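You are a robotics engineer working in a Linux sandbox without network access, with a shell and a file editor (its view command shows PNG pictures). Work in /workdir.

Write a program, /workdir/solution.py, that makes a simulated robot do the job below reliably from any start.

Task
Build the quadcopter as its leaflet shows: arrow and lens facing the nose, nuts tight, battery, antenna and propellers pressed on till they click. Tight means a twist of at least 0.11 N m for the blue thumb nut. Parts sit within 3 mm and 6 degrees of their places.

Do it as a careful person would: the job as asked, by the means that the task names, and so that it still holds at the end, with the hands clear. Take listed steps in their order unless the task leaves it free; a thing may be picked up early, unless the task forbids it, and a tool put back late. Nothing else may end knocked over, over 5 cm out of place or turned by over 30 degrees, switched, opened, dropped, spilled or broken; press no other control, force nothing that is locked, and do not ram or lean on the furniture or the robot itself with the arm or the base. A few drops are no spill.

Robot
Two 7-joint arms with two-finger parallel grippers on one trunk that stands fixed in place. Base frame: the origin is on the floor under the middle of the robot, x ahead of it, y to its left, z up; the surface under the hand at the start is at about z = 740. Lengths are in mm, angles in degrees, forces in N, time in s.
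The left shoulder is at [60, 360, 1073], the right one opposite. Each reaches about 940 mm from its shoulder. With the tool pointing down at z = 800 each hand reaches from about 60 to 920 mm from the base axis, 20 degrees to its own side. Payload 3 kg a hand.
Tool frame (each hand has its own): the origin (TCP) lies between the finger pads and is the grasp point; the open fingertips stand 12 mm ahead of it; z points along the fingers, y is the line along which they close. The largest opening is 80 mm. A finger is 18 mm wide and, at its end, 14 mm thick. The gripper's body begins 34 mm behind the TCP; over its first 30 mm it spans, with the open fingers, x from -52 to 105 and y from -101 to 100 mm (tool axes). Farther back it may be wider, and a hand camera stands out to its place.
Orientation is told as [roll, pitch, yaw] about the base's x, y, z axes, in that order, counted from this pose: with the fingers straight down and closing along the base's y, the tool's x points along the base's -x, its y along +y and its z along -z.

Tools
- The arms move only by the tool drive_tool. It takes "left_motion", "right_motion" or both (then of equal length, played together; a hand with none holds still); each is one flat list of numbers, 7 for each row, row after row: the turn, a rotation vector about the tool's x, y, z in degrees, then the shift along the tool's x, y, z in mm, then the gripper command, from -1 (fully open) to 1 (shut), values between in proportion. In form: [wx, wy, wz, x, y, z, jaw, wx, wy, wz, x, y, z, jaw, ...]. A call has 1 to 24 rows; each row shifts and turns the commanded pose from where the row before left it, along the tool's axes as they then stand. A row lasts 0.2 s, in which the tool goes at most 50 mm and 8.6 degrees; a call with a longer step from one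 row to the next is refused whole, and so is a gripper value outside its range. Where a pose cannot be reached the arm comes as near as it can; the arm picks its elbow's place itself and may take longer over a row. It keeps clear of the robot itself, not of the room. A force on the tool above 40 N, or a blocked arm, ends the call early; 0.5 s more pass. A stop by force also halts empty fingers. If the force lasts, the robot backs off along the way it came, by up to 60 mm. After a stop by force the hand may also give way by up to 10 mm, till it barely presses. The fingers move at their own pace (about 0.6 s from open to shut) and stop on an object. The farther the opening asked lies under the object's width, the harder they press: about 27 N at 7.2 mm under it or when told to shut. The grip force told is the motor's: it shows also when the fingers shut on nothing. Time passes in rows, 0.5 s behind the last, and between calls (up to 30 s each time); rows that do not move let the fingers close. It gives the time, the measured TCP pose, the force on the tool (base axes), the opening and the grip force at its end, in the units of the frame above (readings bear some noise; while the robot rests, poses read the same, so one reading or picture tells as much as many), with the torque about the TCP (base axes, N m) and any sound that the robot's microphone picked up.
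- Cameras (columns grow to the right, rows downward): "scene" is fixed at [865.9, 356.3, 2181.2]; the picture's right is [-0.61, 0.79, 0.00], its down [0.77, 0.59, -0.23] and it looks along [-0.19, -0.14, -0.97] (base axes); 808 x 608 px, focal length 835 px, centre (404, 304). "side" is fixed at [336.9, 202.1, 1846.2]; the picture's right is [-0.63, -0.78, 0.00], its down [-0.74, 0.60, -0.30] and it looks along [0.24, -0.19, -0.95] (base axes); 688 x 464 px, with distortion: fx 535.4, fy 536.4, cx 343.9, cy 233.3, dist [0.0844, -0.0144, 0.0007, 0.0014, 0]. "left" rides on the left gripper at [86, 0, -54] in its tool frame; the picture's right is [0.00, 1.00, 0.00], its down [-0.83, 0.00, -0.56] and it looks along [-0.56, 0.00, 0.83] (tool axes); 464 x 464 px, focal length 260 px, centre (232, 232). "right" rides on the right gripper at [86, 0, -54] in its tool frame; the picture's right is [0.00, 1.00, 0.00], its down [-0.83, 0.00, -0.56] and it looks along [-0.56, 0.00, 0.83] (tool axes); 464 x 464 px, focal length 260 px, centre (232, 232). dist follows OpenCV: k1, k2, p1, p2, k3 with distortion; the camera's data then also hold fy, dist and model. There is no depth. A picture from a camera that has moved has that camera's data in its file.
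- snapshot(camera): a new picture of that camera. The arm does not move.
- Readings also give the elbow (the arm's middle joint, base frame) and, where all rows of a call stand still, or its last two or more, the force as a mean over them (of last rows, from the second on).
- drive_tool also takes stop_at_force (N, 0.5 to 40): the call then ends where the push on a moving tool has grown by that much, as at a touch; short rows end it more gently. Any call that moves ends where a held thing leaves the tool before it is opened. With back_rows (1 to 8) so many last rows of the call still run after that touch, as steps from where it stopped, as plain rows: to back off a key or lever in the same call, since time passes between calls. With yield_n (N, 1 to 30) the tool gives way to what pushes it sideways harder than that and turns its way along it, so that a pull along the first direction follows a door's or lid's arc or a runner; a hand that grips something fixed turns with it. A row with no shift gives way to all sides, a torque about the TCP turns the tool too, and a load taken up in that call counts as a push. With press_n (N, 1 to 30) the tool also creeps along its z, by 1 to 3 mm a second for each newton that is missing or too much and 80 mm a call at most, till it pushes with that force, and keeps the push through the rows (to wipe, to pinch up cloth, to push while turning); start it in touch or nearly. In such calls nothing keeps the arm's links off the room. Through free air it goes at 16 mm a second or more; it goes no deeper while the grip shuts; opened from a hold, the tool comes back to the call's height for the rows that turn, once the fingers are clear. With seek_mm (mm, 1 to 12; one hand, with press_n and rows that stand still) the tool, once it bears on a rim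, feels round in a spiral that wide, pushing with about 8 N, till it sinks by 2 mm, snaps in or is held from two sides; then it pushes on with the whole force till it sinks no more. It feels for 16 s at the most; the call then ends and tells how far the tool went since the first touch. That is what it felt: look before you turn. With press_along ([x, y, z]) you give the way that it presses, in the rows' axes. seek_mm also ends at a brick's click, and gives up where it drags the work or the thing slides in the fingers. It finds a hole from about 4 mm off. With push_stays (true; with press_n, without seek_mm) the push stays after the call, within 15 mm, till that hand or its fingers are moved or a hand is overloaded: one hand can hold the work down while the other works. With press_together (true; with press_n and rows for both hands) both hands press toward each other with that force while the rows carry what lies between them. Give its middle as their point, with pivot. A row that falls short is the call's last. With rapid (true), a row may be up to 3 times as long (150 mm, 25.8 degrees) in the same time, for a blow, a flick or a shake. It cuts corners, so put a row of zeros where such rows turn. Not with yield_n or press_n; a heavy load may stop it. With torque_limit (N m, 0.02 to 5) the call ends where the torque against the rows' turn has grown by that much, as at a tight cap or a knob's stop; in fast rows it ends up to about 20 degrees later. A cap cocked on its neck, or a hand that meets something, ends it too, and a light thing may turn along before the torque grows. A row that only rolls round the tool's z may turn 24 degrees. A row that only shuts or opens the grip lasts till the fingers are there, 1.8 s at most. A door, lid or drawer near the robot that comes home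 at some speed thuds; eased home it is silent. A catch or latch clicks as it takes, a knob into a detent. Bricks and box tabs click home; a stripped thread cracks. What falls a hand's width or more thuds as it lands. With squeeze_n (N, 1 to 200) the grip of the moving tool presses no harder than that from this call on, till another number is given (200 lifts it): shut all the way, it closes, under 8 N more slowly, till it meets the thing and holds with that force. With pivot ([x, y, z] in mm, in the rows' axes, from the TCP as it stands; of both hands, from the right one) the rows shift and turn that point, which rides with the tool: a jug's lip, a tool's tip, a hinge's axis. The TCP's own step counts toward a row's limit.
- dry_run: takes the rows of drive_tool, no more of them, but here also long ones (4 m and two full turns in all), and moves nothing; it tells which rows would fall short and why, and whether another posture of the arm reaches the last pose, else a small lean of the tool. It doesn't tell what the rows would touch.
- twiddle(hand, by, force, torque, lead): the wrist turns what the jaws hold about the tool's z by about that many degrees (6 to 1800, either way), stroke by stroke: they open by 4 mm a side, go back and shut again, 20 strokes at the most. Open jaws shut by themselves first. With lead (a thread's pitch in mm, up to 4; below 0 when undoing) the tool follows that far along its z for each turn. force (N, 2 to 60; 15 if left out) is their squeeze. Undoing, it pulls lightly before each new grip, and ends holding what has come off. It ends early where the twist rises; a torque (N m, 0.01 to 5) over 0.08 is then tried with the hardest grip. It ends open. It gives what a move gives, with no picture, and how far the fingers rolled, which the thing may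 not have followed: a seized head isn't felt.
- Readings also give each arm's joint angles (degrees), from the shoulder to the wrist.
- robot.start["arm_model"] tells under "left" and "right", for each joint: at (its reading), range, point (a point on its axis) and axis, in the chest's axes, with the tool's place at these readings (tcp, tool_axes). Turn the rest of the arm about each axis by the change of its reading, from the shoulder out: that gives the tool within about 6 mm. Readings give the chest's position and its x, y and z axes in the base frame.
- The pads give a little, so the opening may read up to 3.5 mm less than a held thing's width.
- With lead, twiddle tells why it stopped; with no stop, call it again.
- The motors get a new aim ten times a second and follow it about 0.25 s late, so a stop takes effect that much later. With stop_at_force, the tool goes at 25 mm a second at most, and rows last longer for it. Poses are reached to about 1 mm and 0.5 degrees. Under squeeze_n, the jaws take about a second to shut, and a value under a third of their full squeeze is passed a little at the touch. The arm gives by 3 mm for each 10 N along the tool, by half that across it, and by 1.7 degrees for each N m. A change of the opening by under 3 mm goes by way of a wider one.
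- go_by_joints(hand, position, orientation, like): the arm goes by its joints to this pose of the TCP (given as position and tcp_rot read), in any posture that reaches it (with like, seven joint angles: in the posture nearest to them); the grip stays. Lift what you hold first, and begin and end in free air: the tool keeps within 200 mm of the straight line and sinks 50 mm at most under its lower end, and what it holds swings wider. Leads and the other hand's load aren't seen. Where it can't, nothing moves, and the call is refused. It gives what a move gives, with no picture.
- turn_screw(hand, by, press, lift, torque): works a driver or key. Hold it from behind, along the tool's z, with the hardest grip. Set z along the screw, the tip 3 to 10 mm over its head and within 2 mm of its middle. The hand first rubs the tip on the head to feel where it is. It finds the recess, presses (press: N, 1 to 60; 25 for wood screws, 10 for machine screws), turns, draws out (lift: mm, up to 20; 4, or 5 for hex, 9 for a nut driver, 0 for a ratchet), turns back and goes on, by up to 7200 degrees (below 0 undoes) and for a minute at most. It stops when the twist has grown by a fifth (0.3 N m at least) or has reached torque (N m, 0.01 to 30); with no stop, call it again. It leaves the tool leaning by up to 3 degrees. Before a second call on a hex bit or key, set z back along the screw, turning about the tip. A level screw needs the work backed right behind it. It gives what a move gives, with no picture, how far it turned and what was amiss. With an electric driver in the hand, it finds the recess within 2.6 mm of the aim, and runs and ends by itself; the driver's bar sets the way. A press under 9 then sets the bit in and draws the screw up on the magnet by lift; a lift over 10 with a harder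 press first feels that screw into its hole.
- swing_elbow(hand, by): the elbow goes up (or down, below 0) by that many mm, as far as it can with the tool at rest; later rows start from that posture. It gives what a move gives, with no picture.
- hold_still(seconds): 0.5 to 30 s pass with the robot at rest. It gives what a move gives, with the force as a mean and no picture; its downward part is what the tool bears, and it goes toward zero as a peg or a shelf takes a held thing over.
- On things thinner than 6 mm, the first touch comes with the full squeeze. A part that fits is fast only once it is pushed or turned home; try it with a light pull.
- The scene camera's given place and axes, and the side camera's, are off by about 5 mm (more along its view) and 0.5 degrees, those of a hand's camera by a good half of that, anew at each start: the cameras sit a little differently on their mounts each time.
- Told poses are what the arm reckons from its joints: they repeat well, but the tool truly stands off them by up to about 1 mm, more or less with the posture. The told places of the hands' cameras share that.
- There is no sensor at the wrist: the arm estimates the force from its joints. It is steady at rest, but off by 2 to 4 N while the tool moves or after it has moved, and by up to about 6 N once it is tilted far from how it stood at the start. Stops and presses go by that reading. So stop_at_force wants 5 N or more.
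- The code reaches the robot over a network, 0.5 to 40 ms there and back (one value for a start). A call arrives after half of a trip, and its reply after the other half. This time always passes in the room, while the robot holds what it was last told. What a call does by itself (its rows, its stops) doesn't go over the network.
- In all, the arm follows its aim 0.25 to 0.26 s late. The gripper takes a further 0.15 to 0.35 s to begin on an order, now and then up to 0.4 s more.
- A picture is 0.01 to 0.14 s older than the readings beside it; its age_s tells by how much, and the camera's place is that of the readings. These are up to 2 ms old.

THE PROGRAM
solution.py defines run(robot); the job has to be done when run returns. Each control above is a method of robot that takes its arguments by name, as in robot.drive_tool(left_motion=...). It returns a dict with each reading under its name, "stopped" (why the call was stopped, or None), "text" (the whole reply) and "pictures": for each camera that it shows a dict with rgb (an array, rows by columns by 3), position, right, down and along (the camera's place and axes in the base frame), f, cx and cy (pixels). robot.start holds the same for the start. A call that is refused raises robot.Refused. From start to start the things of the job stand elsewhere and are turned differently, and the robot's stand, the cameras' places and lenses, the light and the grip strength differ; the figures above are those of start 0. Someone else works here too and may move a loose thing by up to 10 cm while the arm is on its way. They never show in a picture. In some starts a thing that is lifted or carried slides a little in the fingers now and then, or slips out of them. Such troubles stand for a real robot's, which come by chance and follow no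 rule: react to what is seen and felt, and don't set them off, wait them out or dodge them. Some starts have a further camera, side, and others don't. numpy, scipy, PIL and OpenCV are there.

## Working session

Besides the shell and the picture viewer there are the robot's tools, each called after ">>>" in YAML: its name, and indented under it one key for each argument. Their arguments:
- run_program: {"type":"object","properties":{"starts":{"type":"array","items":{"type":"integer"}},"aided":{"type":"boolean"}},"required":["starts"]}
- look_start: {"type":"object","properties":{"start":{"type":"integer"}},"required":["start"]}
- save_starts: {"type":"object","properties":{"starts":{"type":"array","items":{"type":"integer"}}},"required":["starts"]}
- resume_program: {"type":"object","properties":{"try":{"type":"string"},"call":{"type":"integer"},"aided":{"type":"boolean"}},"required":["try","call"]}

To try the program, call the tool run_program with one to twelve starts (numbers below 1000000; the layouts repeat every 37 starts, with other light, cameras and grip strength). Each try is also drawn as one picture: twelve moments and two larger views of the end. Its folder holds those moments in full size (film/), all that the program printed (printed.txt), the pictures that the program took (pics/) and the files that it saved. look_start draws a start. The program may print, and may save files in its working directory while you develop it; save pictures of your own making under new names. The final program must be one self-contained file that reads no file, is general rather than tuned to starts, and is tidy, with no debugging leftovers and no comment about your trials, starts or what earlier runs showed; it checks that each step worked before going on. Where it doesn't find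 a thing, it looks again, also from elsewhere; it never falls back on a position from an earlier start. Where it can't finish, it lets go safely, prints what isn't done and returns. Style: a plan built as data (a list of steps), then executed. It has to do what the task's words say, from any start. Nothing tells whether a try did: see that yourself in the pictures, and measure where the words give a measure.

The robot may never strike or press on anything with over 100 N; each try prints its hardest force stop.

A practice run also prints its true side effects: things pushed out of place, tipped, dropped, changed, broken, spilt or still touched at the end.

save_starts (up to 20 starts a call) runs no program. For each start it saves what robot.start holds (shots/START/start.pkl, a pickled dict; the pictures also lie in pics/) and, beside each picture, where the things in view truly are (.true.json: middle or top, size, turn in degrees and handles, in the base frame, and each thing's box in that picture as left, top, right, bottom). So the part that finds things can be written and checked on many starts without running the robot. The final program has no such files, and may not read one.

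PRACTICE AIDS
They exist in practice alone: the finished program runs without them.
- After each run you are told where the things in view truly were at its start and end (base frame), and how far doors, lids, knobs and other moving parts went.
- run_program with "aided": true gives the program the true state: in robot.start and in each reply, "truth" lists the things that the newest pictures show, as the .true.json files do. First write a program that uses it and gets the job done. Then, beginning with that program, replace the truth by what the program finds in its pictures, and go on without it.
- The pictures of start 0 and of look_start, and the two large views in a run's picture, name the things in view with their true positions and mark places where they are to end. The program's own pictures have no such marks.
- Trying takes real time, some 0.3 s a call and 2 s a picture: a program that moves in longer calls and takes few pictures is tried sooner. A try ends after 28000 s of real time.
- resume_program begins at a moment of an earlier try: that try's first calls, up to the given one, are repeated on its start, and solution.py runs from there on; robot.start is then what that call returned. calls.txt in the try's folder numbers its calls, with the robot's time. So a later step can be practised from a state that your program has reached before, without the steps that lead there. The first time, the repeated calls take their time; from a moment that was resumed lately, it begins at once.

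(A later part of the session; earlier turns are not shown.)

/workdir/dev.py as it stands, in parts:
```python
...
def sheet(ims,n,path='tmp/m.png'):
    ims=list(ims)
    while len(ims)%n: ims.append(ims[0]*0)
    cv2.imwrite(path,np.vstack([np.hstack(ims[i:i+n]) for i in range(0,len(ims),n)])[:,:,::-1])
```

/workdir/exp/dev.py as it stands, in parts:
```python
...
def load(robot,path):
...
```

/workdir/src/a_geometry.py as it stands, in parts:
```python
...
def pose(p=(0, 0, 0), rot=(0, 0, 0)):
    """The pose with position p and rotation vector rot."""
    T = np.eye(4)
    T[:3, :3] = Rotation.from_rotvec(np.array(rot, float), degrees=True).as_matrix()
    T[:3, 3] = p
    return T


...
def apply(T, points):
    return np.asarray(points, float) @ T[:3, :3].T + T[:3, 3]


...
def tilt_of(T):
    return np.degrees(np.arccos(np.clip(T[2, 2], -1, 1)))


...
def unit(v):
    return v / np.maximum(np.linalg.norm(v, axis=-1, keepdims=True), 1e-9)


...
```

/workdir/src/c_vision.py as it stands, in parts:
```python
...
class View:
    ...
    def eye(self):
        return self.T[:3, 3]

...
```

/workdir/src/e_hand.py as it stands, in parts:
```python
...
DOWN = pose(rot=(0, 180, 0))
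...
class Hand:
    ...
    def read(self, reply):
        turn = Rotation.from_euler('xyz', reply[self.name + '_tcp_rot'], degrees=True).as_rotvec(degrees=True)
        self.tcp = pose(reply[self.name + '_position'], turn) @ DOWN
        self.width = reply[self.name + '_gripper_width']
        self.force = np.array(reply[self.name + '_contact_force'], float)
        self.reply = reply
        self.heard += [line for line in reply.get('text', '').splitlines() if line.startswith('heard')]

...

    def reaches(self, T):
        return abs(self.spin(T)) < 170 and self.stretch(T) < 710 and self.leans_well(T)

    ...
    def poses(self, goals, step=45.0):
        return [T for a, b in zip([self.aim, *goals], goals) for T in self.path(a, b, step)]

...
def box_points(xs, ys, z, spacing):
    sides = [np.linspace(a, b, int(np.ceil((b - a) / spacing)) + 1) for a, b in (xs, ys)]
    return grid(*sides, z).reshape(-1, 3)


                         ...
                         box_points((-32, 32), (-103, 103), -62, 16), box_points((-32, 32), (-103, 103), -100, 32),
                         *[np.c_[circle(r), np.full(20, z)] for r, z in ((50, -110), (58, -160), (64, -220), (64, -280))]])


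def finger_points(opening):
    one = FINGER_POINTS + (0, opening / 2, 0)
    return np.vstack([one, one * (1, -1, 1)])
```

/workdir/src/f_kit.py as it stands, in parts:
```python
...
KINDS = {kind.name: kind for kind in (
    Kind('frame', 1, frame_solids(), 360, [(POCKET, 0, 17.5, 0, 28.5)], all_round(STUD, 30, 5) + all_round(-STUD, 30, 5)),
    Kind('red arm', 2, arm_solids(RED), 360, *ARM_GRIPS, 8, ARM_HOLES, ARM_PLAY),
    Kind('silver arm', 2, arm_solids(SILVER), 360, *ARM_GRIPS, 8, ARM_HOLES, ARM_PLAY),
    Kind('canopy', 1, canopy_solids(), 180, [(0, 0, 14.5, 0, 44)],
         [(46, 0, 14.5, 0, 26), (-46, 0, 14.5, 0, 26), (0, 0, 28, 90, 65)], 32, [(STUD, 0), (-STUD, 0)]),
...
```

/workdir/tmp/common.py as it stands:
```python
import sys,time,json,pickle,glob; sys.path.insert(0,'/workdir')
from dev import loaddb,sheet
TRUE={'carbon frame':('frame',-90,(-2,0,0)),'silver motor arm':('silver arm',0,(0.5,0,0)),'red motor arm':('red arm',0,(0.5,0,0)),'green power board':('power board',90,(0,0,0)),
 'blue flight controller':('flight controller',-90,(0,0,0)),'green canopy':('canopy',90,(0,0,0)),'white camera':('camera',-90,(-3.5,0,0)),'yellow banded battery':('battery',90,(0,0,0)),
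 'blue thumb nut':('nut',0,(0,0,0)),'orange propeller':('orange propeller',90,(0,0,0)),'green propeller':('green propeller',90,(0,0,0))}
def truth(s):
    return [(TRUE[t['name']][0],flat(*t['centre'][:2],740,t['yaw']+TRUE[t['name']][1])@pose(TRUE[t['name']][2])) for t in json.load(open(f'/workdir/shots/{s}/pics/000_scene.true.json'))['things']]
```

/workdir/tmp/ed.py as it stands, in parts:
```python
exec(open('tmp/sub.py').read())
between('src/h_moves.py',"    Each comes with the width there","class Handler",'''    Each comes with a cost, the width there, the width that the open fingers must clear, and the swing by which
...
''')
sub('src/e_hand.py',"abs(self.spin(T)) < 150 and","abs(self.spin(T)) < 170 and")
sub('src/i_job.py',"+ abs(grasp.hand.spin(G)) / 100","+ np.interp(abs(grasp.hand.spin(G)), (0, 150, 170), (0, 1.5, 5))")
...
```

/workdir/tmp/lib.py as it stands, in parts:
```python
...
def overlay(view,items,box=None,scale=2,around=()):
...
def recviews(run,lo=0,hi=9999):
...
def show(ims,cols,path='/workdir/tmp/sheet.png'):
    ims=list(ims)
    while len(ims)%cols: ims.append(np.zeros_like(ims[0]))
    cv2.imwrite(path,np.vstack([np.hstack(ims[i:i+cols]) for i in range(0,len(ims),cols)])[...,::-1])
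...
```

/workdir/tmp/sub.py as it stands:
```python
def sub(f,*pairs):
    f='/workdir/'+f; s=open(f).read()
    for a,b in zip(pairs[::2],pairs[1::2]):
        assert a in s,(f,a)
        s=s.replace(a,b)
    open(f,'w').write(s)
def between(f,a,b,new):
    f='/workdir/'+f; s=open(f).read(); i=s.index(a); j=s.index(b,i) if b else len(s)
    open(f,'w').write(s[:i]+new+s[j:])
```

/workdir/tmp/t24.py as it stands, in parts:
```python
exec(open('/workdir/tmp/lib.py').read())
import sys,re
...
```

```bash
cd /workdir; for s in 10 14 21 25 11 12; do echo == $s; grep -E "FOUND|STEP|SETB|shift|held|SLID|END|Trace|shut" runs/029_start$s/log.txt | grep -v "^\[[0-9]* [0-9]*s\] STEP" | cut -c1-140; done
```

```text
== 10
[39 55s] FOUND 17
[39 55s] shift orange propeller right [ 3.46 2. 14.88 -7.85 29.31 29.31] 15.00 13.50
[47 99s] shut 14.80 17 [1. 0.5 1.5]
[48 99s] held [-0.71 -0.48 -1.63 0.54 0.63 10.03] 0.71 [ 4.87 1.84 16.78 -5.88 28.81 19.44]
[57 111s] shift camera right [ 4. 0. 24.08 0. 30. 0. ] 0.00 6.24
[64 122s] shut 21.60 21.70 [-0.5 1.3 1.2]
[65 122s] held [ 0.36 -0.23 0.01 0.16 -0. -0.14] 0.73 [ 2.97 0.26 24.61 -0.25 30.04 -0.03]
[74 134s] END 53.91 266.07
== 14
[39 55s] FOUND 17
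[39 55s] shift silver arm left [-3.61 0. 15.07 0. 10. 0. ] 0.00 2.47
[46 94s] shut 14.00 14.50 [ 0.1 -0.2 0.8]
[47 94s] held [ 0.39 0.4 0.43 0.09 -0.39 -0.12] 0.63 [-3.51 -0.07 14.76 -0.22 10.76 0.25]
[56 104s] shift battery right [ 2.74 0. 20.63 0. 20. 0. ] 0.00 5.72
[64 120s] shut 29.70 30 [ 0.1 2.2 -0.9]
[65 120s] held [-0.07 0.17 0.5 -0.02 -0.19 0.09] 0.84 [ 2.5 0.06 19.58 0.08 20.16 0.2 ]
[74 132s] shift orange propeller right [ -1.34 0.36 14.57 -14.38 1.89 164.42] 0.00 6.77
[81 142s] shut 15.00 17 [-0.2 1.8 -0.4]
[82 142s] held [-0.19 0.35 0.35 -0.1 0.13 -0.56] 0.86 [ -1.99 0.47 14.03 -14.58 2.03 164.97]
[91 153s] shift green propeller right [ 3.28 4.66 16.35 -23.99 40.09 45.31] 30.00 32.14
[98 163s] shut 14.50 17 [-1.4 0.7 -0.5]
[99 163s] held [-0.39 -0.98 0.3 1.14 0.12 33.96] 0.93 [ 6.72 3.09 17.1 -11.79 44.59 12.8 ]
[108 178s] shift flight controller left [ 1.46 -5.46 14.23 29.36 38.26 -70.88] 15.00 17.63
[118 202s] shut 33.40 34.30 [ 0.6 0.6 -0.8]
[119 202s] held [ 0.23 0.06 -0. 0. -0. 15. ] 0.35 [ 0. -5.34 14.05 35.31 35.38 -84.97]
[131 222s] SETBACK the flight controller did not stay where it was laid
[131 222s] shift flight controller left [-0. 0. 14. 0. -0. 0.] 0.00 0.33
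[138 233s] shut 32.90 34.30 [ 1.6 -0.3 1.4]
[139 233s] held [-0.72 -0.04 -0.12 -0.09 -0.21 -0.12] 0.84 [ 0.79 -0.11 13.98 0.09 0.18 0.38]
[148 244s] END 55.02 386.50
== 21
[39 56s] FOUND 17
[39 56s] shift red arm left [ 45. -1.39 26.77 7.85 7.85 -89.75] 0.00 5.18
[46 96s] shut 27.00 28 [ 0.8 -0.8 1.4]
[47 96s] held [-0.08 -0.05 0.25 -0.17 0.02 -0.19] 0.69 [ 45.4 -0.85 26.94 8.4 8.13 -89.64]
[56 107s] shift silver arm right [ 45. 0. 26. -0. -0. -90.] 0.00 5.73
[64 124s] shut 27.00 28 [ 3.2 -1.6 -0.6]
[65 124s] held [ 0.8 0.2 0.23 -0.21 0.14 -0.11] 0.67 [ 44.74 -0.39 26.2 0.04 0.18 -89.46]
[74 137s] shift orange propeller right [ -3.65 -4.37 16.35 51.07 20.22 -115.27] 45.00 53.18
[82 152s] shut 14.80 17 [-0.2 -1.7 0.6]
[83 152s] held [ 1.2 -1.6 0.51 -6.15 -1.57 21.35] 0.78 [ -4.86 -2.45 16.48 60.63 19. -135.7 ]
[88 164s] SLID [ 0.03 0.22 0.64 0.32 -0.47 0.71]
[94 173s] shift camera right [ -1.39 0. 23.77 0. -10. 0. ] 0.00 4.12
[102 184s] SETBACK the camera is not where it was
[102 184s] shift camera right [ -1.39 0. 23.77 -15.69 0. 179.32] 0.00 4.65
[109 197s] shut 21.30 21.70 [ 1.1 -0.6 -1.8]
[110 197s] held [ 0.05 -0.93 0.43 0.05 -0.05 -0.84] 0.67 [ -1.36 0.16 23.29 15.22 -0.12 -178.59]
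[119 210s] END 57.53 350.51
== 25
[39 58s] FOUND 17
[39 58s] shift silver arm left [ -5. 0. 14.3 -0. -0. -15. ] -15.00 5.24
[45 95s] SETBACK the silver arm is not where it was
[45 95s] shift silver arm left [ -5. -0.97 17.41 0. -10.99 179.66] 0.00 10.05
[52 110s] SETBACK a finger came down on something beside the silver arm
[52 110s] shift silver arm left [ -5. 0. 14.3 -0. -0. -165. ] 15.00 11.95
[58 117s] SETBACK a finger came down on something beside the silver arm
[58 117s] shift canopy left [ 46. -0. 14.5 0. -0. 180. ] 0.00 5.04
[66 132s] shut 25.60 26 [ 1.7 -0.1 1.6]
[67 132s] held [-0.81 1.03 0.24 0.02 -0.14 -0.57] 0.68 [ 46.73 0.13 13.18 0. -0.02 -179.75]
[76 145s] shift battery right [ 1.96 5.35 20.32 -29.62 37.37 59.44] -30.00 63.24
[85 164s] shut 64.20 58 [-1.5 -0.3 -0.7]
[86 164s] held [-0.14 -0.03 0.66 -0.91 -0.06 0.02] 0.91 [ 1.61 5.15 20.59 -28.83 36.83 59.54]
[89 170s] SLID [-0.45 0.11 0.54 0.61 -0.09 0.74]
[95 179s] END 55.24 308.78
== 11
[39 53s] FOUND 17
[39 53s] shift power board left [ -2.74 0. 15.13 0. -20. 0. ] 0.00 5.32
[47 98s] shut 53.00 52.80 [ 0.7 -0.6 -0.6]
[48 98s] held [-0.16 -0.18 -0.01 -0.13 0.02 0.07] 0.68 [ -2.6 0.09 14.74 0.23 -20.06 -0.43]
[57 111s] shift green propeller right [ 1.39 27.1 14.57 0. 10. 0. ] 0.00 6.38
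[65 126s] shut 15.40 15.80 [-1.1 1.2 -1.3]
[66 126s] held [ 1.37 27.85 0.33 -0.36 0.22 1.67] 0.39 [-0.11 -0.26 13.84 0.25 9.52 -1.77]
[75 136s] shift flight controller left [ -4. 17.85 15.08 0. -30. 0. ] 0.00 13.77
[83 150s] shut 33.10 34.30 [ 0.9 0.2 -0.2]
[84 150s] held [ 0.31 17.25 1.17 0.52 0.1 -0.07] 0.82 [ -4.84 0.22 14.04 -0.59 -30.09 -0.02]
[93 164s] shift nut right [ -3.76 -1.37 19.58 41.55 7.33 -155.05] 0.00 6.81
[102 180s] shut 17.50 18.30 [-0.6 -1.4 -0.2]
[103 180s] held [-0.05 -0.15 0.13 -0.04 0.01 -0. ] 0.64 [ -3.62 -1.33 20.42 41.27 7.58 -155.13]
[113 193s] shift camera right [ 6.53 -4.9 24.23 23.51 40.73 -56.77] 30.00 25.66
[121 205s] shut 31.70 29 [-0.5 -1.6 1.9]
[122 205s] held [ 0.86 0.6 -0.01 -0.69 -0.04 0.6 ] 0.77 [ 5.87 -5.94 23.89 24.67 41.07 -56.94]
[126 212s] SLID [-0.05 0.05 0.01 -1.03 -0.64 -0.84]
[132 219s] END 53.36 341.90
== 12
[39 56s] FOUND 17
[39 56s] shift orange propeller right [ 1.39 -0. 14.57 15.69 -0. 179.32] 0.00 4.25
[47 100s] shut 15.40 15.80 [ 1.3 -1.4 1.5]
[48 100s] held [ 0.24 0.31 0.98 -0.09 0.02 0.05] 0.80 [ 0.83 0.21 13.77 15.62 -0.17 179.06]
[57 113s] shift green propeller right [-0. -0. 13.8 0. -0. 15. ] 0.00 3.92
[64 123s] shut 15.00 17 [ 1.9 -1.9 -0.4]
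[65 123s] held [ 0.18 0.48 0.04 -0.11 -0.07 0.33] 0.80 [-0.41 -0.2 14.01 0.03 0.04 14.41]
[74 135s] shift flight controller left [ 0. 4. 15.08 -23.51 -23.51 -87.75] 0.00 9.75
[82 148s] shut 33.20 34.30 [-0.3 0.1 0.5]
[83 148s] held [-0.68 0.18 0.06 -0.26 -0.05 -0.04] 0.82 [ 0.03 3.46 15.43 -23.32 -23.3 -87.82]
[92 162s] shift nut right [ -4. 0. 19.58 -46.59 0. 173.87] 0.00 6.52
[101 179s] shut 18.10 18.30 [-0.5 0.2 1.5]
[102 179s] held [-0.22 -0.31 0.18 0.05 0.01 -0. ] 0.72 [ -3.57 0.19 20. -46.72 -0.28 173.68]
[111 191s] shift nut right [ 0.24 1.37 19.27 -6.98 8.32 79.78] 0.00 3.20
[118 203s] shut 17.70 18.30 [ 1.2 -1.3 1.1]
[119 203s] held [ 0.33 -0.06 -0. -0. 0. 0. ] 0.35 [ 0.25 1.42 19.61 -6.77 8.49 80.25]
[128 215s] END 53.06 331.14
```

```bash
cd /workdir; sed -n '/STEP shift silver/,/STEP shift canopy/p' runs/029_start25/log.txt | cut -c1-220; python - <<'E'
exec(open('/workdir/tmp/lib.py').read())
ims=[]
for run,cs in (('029_start25',(47,49,54,56)),('029_start14',(115,119,122,128))):
    V=recviews(run,cs[0]-3,cs[-1]+3)
    for c in cs:
        k=min(V,key=lambda k:abs(k-c)); v=V[k]; im=v.image.astype(np.uint8).copy()
        if c in (119,122):
            im=overlay(v,[(KINDS['flight controller'].shape,v.tcp@V[min(V,key=lambda k:abs(k-122))].d['held'][1])],((232,300),232),2)
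        cv2.putText(im,str(k),(5,20),0,0.7,(255,255,0),2); ims.append(im)
show(ims,4)
E
```

```text
[39 58s] STEP shift silver arm [799.34 380.23]
[39 58s] shift silver arm left [ -5. 0. 14.3 -0. -0. -15. ] -15.00 5.24
[41 91s] sight silver arm [-1.4 0.85 -0.09 -0.01 -0.04 0.05] 0.67 0.66
[43 93s] sight silver arm [-0. 0. 0. -0.01 0. -0. ] 0.34 0.04
[45 95s] search silver arm True 1 [(0.77, array([835., 478.])), (0.22, array([780., 496.]))]
[45 95s] SETBACK the silver arm is not where it was
[45 95s] shift silver arm left [ -5. -0.97 17.41 0. -10.99 179.66] 0.00 10.05
[48 106s] sight silver arm [ 0.06 -0.95 0.07 0.02 0.03 -0.05] 0.72 0.72
[50 108s] sight silver arm [-0.27 0.25 -0.05 -0.01 -0.03 -0.03] 0.69 0.72
[51 109s] down [ 5.48 -4.14 -82.28 0.3 1.17 -0.29] [ 0.6 0.5 -0.5] stopped in row 3 (left hand): the arm was blocked (forearm on something outside); the commanded pose is now the measured one
[52 110s] SETBACK a finger came down on something beside the silver arm
[52 110s] shift silver arm left [ -5. 0. 14.3 -0. -0. -165. ] 15.00 11.95
[54 114s] sight silver arm [ 0.08 -0.03 0. -0.01 -0.01 0.06] 0.73 0.73
[56 115s] sight silver arm [ 0.01 -0. 0.07 -0.03 0.01 0.01] 0.72 0.71
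[57 116s] down [ 5.4 0.21 -71.2 0.43 1.1 0.01] [ 0.8 -0.2 0.1] stopped in row 4 (left hand): the arm was blocked (forearm on something outside); the commanded pose is now the measured one
[58 117s] SETBACK a finger came down on something beside the silver arm
[58 117s] SAVED silver arm
[58 117s] STEP shift canopy [830.65 265.31]
```

View /workdir/tmp/sheet.png

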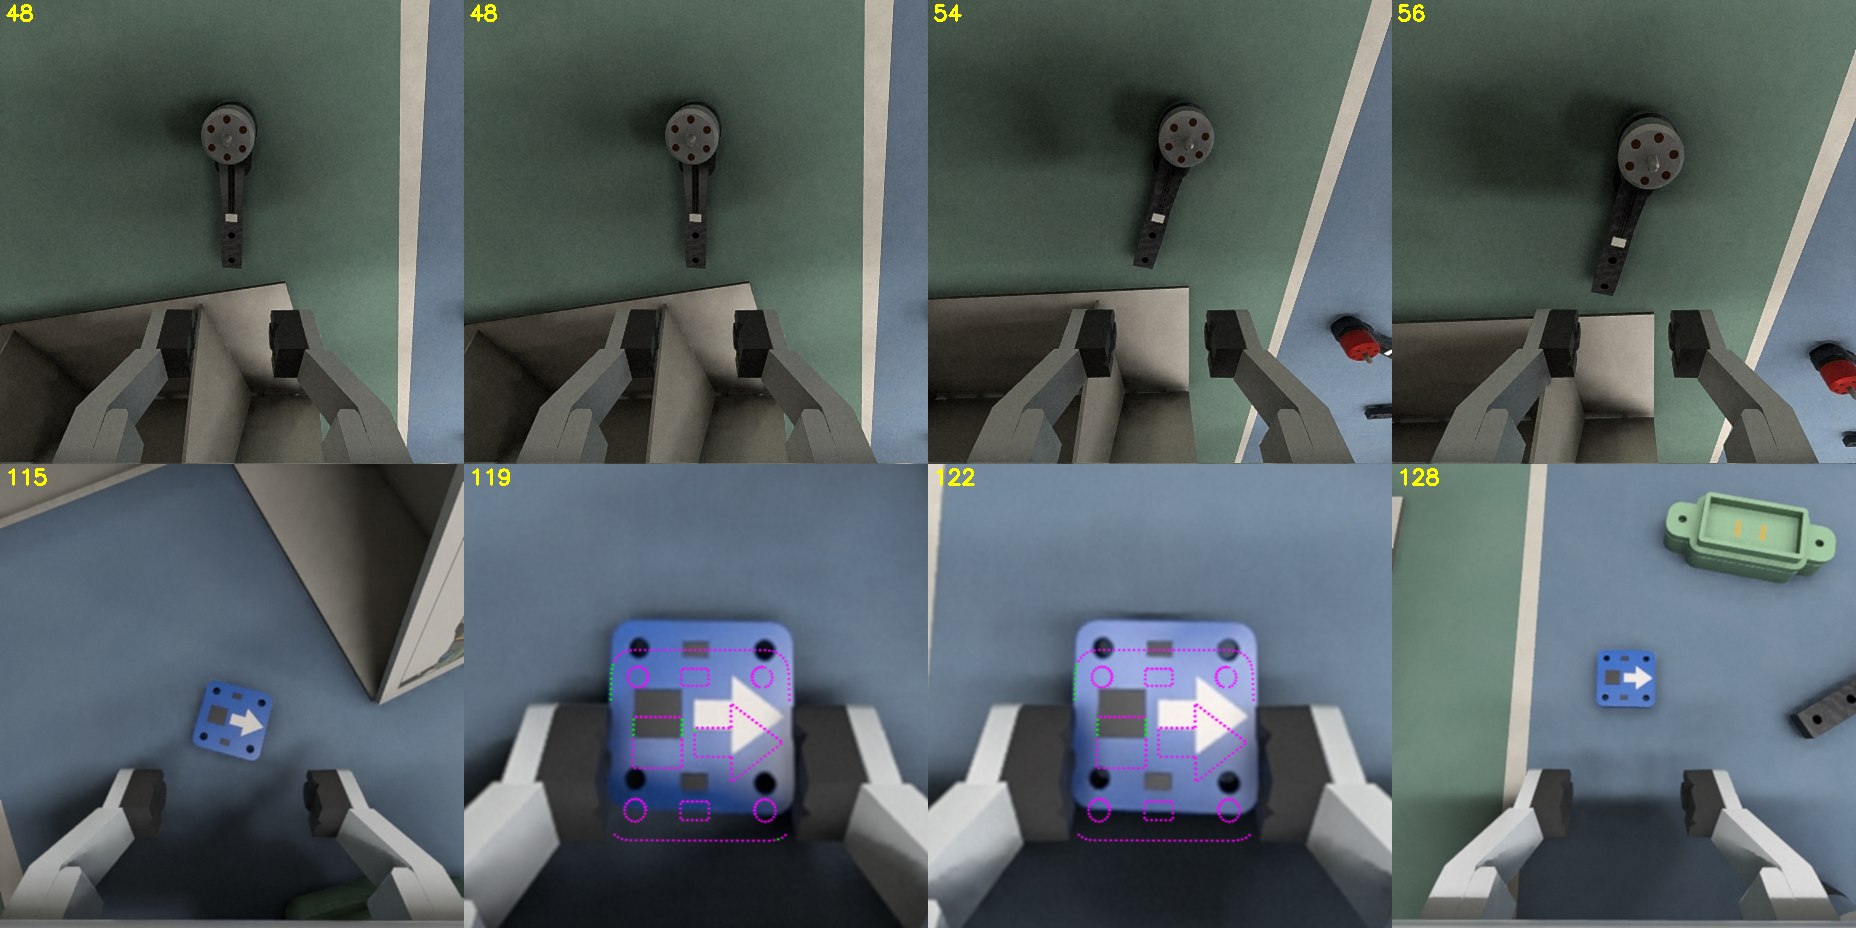

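View /workdir/runs/029_start25/film.png

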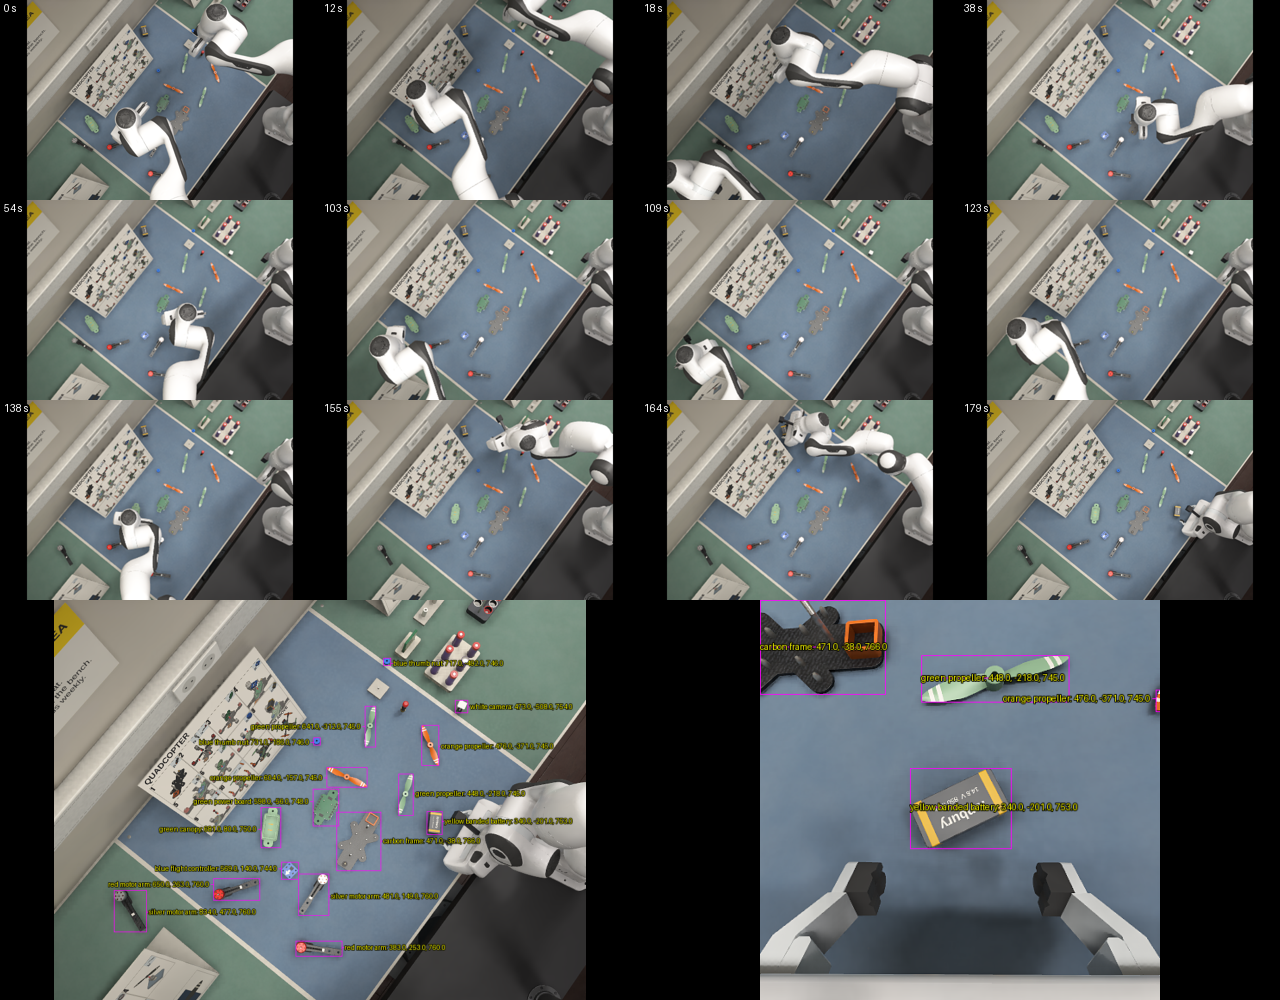

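```bash
cd /workdir; python - <<'E'
exec(open('tmp/sub.py').read())
sub('src/e_hand.py','''    def reaches(self, T):''','''    def forearm(self, poses):
        """For each pose, points on the underside of the wrist and the forearm, with the elbow up."""
        axis = poses[:, :3, 2]
        flange = poses[:, :3, 3] - 207 * axis
        wrist = flange + 88 * unit(np.cross(axis, np.cross((self.shoulder - flange) * (1, 1, 0), axis)))
        back, distance = unit(self.shoulder - wrist), np.linalg.norm(self.shoulder - wrist, axis=1, keepdims=True)
        left = unit(np.cross(back, (0, 0, 1)))
        rise = np.arccos(np.clip((393 ** 2 + distance ** 2 - 327 ** 2) / (2 * 393 * distance), -1, 1))
        along = np.cos(rise) * back + np.sin(rise) * np.cross(left, back)
        return wrist[:, None] + FOREARM_POINTS @ np.stack([along, left, np.cross(left, along)], 1)

    def reaches(self, T):''','''

def finger_points(opening):''','''FOREARM_POINTS = np.vstack([box_points((-44, -44), (-55, 130), -20, 20), box_points((-20, 100), (-55, 130), -46, 20),
                            box_points((130, 280), (-55, 95), -46, 30)])


def finger_points(opening):''')
s=open('src/e_hand.py').read().replace("(64, -280))]])\nFOREARM","(64, -280))]])\nFOREARM"); open('src/e_hand.py','w').write(s)
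E
tail -14 src/e_hand.py; cat > tmp/t27.py <<'E'
exec(open('/workdir/tmp/lib.py').read())
import types
for f in sorted(glob.glob('/workdir/runs/029_start*/state_*.pkl')):
    st=pickle.load(open(f,'rb'))
    for name,d in zip(('left','right'),st['hands']):
        if d['tcp'][2,3]>900: continue
        h=Hand(types.SimpleNamespace(start=st['start']),name); m=st['start']['arm_model'][name]
        q=np.array(d['reply'][name+'_joint angles']); T=np.eye(4); P=[]; A=[]
        for k in range(7):
            p,a=np.array(m['point'][k]),np.array(m['axis'][k]); P.append(apply(T,p)); A.append(T[:3,:3]@a)
            T=T@pose(p)@pose(rot=a*(q[k]-m['at'][k]))@pose(-p)
        c=np.array(st['start']['chest position']); W=P[5]+c
        keep=FOREARM_POINTS; FOREARM_POINTS=np.array([[0,0,0],[393,0,0],[0,1,0.]]); o=h.forearm(d['tcp'][None])[0]; FOREARM_POINTS=keep
        print(f.split('/')[-2][4:],name,'lean',round(tilt_of(d['tcp']@DOWN)),'W',W.round(),'err',(o[0]-W).round(),'E err',(o[1]-d['reply'][name+'_elbow']).round(),'q5',q[4],'axis6',A[5].round(2),'left',(o[2]-o[0]).round(2))
E
python tmp/t27.py
```

```text
FINGER_POINTS = np.vstack([box_points((-5.5, 5.5), (0, 14), 12.5, 4), box_points((-9, 9), (0, 14), 9, 4.5),
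                           box_points((-10, 10), (19, 19), -9, 4), box_points((-11, 11), (26, 26), -20, 4)])
BODY_POINTS = np.vstack([box_points((-20, 20), (-101, 101), -35, 9), box_points((-52, -27), (-16, 16), -47, 9),
                         box_points((74, 110), (-13, 13), -51, 9), box_points((28, 74), (0, 0), -72, 9),
                         box_points((-32, 32), (-103, 103), -62, 16), box_points((-32, 32), (-103, 103), -100, 32),
                         *[np.c_[circle(r), np.full(20, z)] for r, z in ((50, -110), (58, -160), (64, -220), (64, -280))]])
FOREARM_POINTS = np.vstack([box_points((-44, -44), (-55, 130), -20, 20), box_points((-20, 100), (-55, 130), -46, 20),
                            box_points((130, 280), (-55, 95), -46, 30)])


def finger_points(opening):
    one = FINGER_POINTS + (0, opening / 2, 0)
    return np.vstack([one, one * (1, -1, 1)])
start10 left lean 0 W [ 521.   73. 1042.] err [-32. -27.  -0.] E err [ -76. -113.   39.] q5 -43.8 axis6 [ 0.89  0.45 -0.  ] left [0.59 0.81 0.  ]
start10 right lean 29 W [ 432. -202. 1040.] err [-19.  26.  -5.] E err [-19.  45.   2.] q5 -24.9 axis6 [-0.7   0.71 -0.06] left [-0.46  0.89  0.  ]
start10 right lean 30 W [ 517.  -86. 1043.] err [-34.  28. -17.] E err [-36.  62.   6.] q5 -43.1 axis6 [-0.88  0.42 -0.24] left [-0.58  0.81  0.  ]
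start11 right lean 30 W [ 306. -328. 1022.] err [-127.   24.  -64.] E err [ 50. 208.  -3.] q5 -143.8 axis6 [-0.56 -0.7  -0.44] left [-0.42  0.91  0.  ]
start11 right lean 46 W [ 261. -485.  913.] err [-67. 121.   3.] E err [305. 309. 164.] q5 -156.5 axis6 [-0.78  0.29 -0.55] left [0.03 1.   0.  ]
start11 left lean 0 W [ 638.  205. 1042.] err [-15. -28.  -0.] E err [ -29. -100.   27.] q5 -36.5 axis6 [0.62 0.78 0.  ] left [0.31 0.95 0.  ]
start11 left lean 20 W [ 316.  162. 1024.] err [10. 23.  8.] E err [ 97. 134.  47.] q5 27.5 axis6 [0.23 0.91 0.33] left [0.55 0.84 0.  ]
start11 right lean 9 W [ 539. -268. 1039.] err [-3. 12. -0.] E err [-5. 25.  1.] q5 -11.1 axis6 [-0.34  0.94 -0.02] left [-0.21  0.98  0.  ]
start11 left lean 30 W [318. 226. 983.] err [-100.  113.  -19.] E err [114. 209.  57.] q5 145.6 axis6 [-0.86 -0.16 -0.48] left [0.13 0.99 0.  ]
start12 right lean 30 W [ 556. -368.  997.] err [-74.  72. -42.] E err [ -3. 118.  16.] q5 -101.2 axis6 [-0.87  0.01 -0.5 ] left [-0.15  0.99  0.  ]
start12 right lean 10 W [ 576. -347. 1037.] err [-18.  43.  -8.] E err [ -6. 105.  19.] q5 -47.8 axis6 [-0.61  0.78 -0.16] left [-0.11  0.99  0.  ]
start12 left lean 0 W [ 670.   39. 1042.] err [-12. -17.   0.] E err [-29. -55.  20.] q5 -34.9 axis6 [ 0.68  0.73 -0.  ] left [0.49 0.87 0.  ]
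start12 right lean 10 W [ 373. -399. 1012.] err [-9. 39. -2.] E err [-0. 40.  3.] q5 -34.4 axis6 [-0.43  0.9  -0.08] left [-0.  1.  0.]
start12 right lean 0 W [ 392. -448. 1032.] err [ 1. 25. -0.] E err [10. 50.  4.] q5 -22.3 axis6 [-0.09  1.   -0.  ] left [0.19 0.98 0.  ]
start12 left lean 30 W [283. 171. 951.] err [13. 25. -1.] E err [-10. -12.   2.] q5 18.5 axis6 [ 0.33  0.94 -0.1 ] left [0.57 0.82 0.  ]
start14 right lean 46 W [317.  48. 895.] err [-24.   9.  -8.] E err [ 70. -35.  13.] q5 -9.7 axis6 [-0.89  0.23 -0.39] left [-0.87  0.49  0.  ]
start14 left lean 0 W [ 590.  434. 1030.] err [-20. -59.  -1.] E err [  28. -230.  134.] q5 -74.0 axis6 [0.63 0.78 0.01] left [-0.03  1.    0.  ]
start14 left lean 0 W [ 542.  109. 1042.] err [-28. -28.  -0.] E err [ -63. -112.   34.] q5 -41.4 axis6 [ 0.84  0.54 -0.  ] left [0.52 0.85 0.  ]
start14 left lean 11 W [ 511.  342. 1043.] err [-12. -35.  -4.] E err [ -6. -79.  10.] q5 -35.4 axis6 [0.53 0.85 0.09] left [0.12 0.99 0.  ]
start14 right lean 20 W [ 388. -218. 1034.] err [-62.  34. -26.] E err [-13.  35.  -2.] q5 -66.5 axis6 [-0.95  0.04 -0.31] left [-0.55  0.83  0.  ]
start14 right lean 10 W [ 385. -326. 1019.] err [-19.  37.  -5.] E err [-4. 21.  1.] q5 -36.4 axis6 [-0.65  0.74 -0.15] left [-0.23  0.97  0.  ]
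start21 right lean 10 W [ 485.  -19. 1037.] err [ 10. -16.  -3.] E err [  8. -11.  -0.] q5 17.8 axis6 [-0.41  0.9   0.17] left [-0.6  0.8  0. ]
start21 left lean 0 W [ 573.    5. 1041.] err [-24. -21.   1.] E err [-64. -88.  33.] q5 -39.8 axis6 [ 0.85  0.52 -0.01] left [0.61 0.79 0.  ]
start21 left lean 11 W [ 541.  303. 1036.] err [-28. -46.  -9.] E err [ -19. -114.   22.] q5 -54.0 axis6 [0.75 0.63 0.18] left [0.22 0.98 0.  ]
start21 right lean 0 W [ 414. -214. 1042.] err [-14.  21.   0.] E err [-23.  52.   6.] q5 -22.0 axis6 [-0.67  0.75  0.  ] left [-0.44  0.9   0.  ]
start21 right lean 48 W [ 220. -233. 1010.] err [ -81.  -81. -120.] E err [ 172.   91. -155.] q5 -161.9 axis6 [ 0.35 -0.94 -0.04] left [-0.51  0.86  0.  ]
start25 left lean 0 W [ 445.   48. 1042.] err [-38. -23.  -1.] E err [ -93. -105.   36.] q5 -44.7 axis6 [0.96 0.29 0.  ] left [0.69 0.72 0.  ]
start25 left lean 1 W [ 743.  487. 1030.] err [  0. -23.   1.] E err [ 12. -65.  27.] q5 -42.0 axis6 [ 0.11  0.99 -0.  ] left [-0.15  0.99  0.  ]
start25 left lean 0 W [ 590.  179. 1029.] err [-14. -24.   0.] E err [-30. -84.  17.] q5 -30.0 axis6 [ 0.65  0.76 -0.  ] left [0.37 0.93 0.  ]
start25 right lean 44 W [ 217. -228. 1011.] err [-88. -77. -96.] E err [ 131.  113. -120.] q5 -144.9 axis6 [ 0.07 -0.99 -0.07] left [-0.62  0.79  0.  ]
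```

```bash
cd /workdir; python - <<'E'
import cv2,numpy as np,glob
ims=[cv2.imread(f) for f in (glob.glob('runs/029_start25/film/00_*')[0],glob.glob('runs/029_start25/film/06_*')[0])]
print([i.shape for i in ims]); cv2.imwrite('tmp/sheet.png',np.hstack(ims))
E
cat shots/25/pics/000_scene.json
```

```text
[(400, 640, 3), (400, 640, 3)]
{"position": [494.7, 126.4, 2232.8], "right": [-0.7899, -0.6133, 0.0], "down": [-0.6072, 0.782, -0.1409], "along": [0.0864, -0.1113, -0.99], "f": 835.2, "cx": 404.0, "cy": 304.0, "age_s": 0.062}
```

View /workdir/tmp/sheet.png

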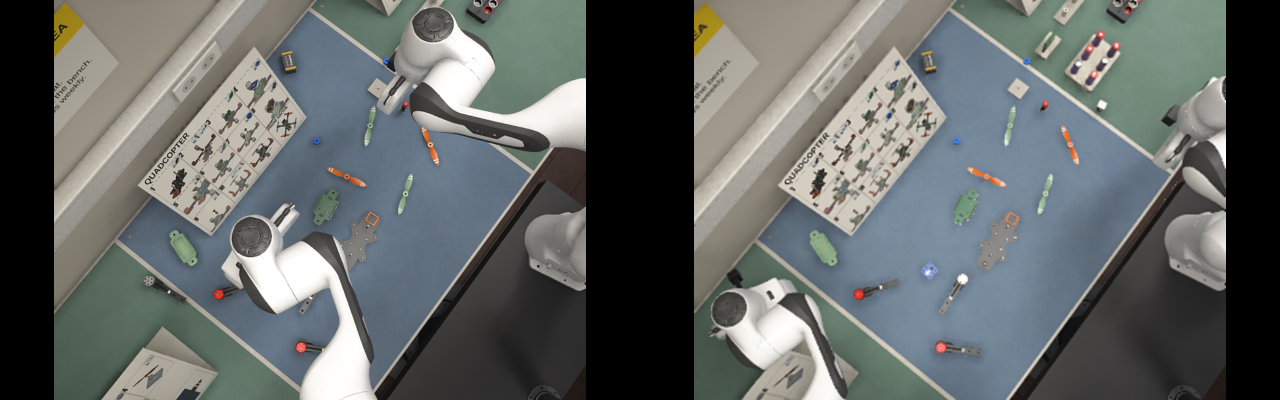

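```bash
cd /workdir && ls && wc -l src/*.py
```

```text
build.py
dev.py
exp
pics
runs
shots
solution.py
src
start0
tmp
  153 src/a_geometry.py
  102 src/b_parts.py
  234 src/c_vision.py
  194 src/d_search.py
  145 src/e_hand.py
  134 src/f_kit.py
   90 src/g_bench.py
  389 src/h_moves.py
  278 src/i_job.py
 1719 total
```

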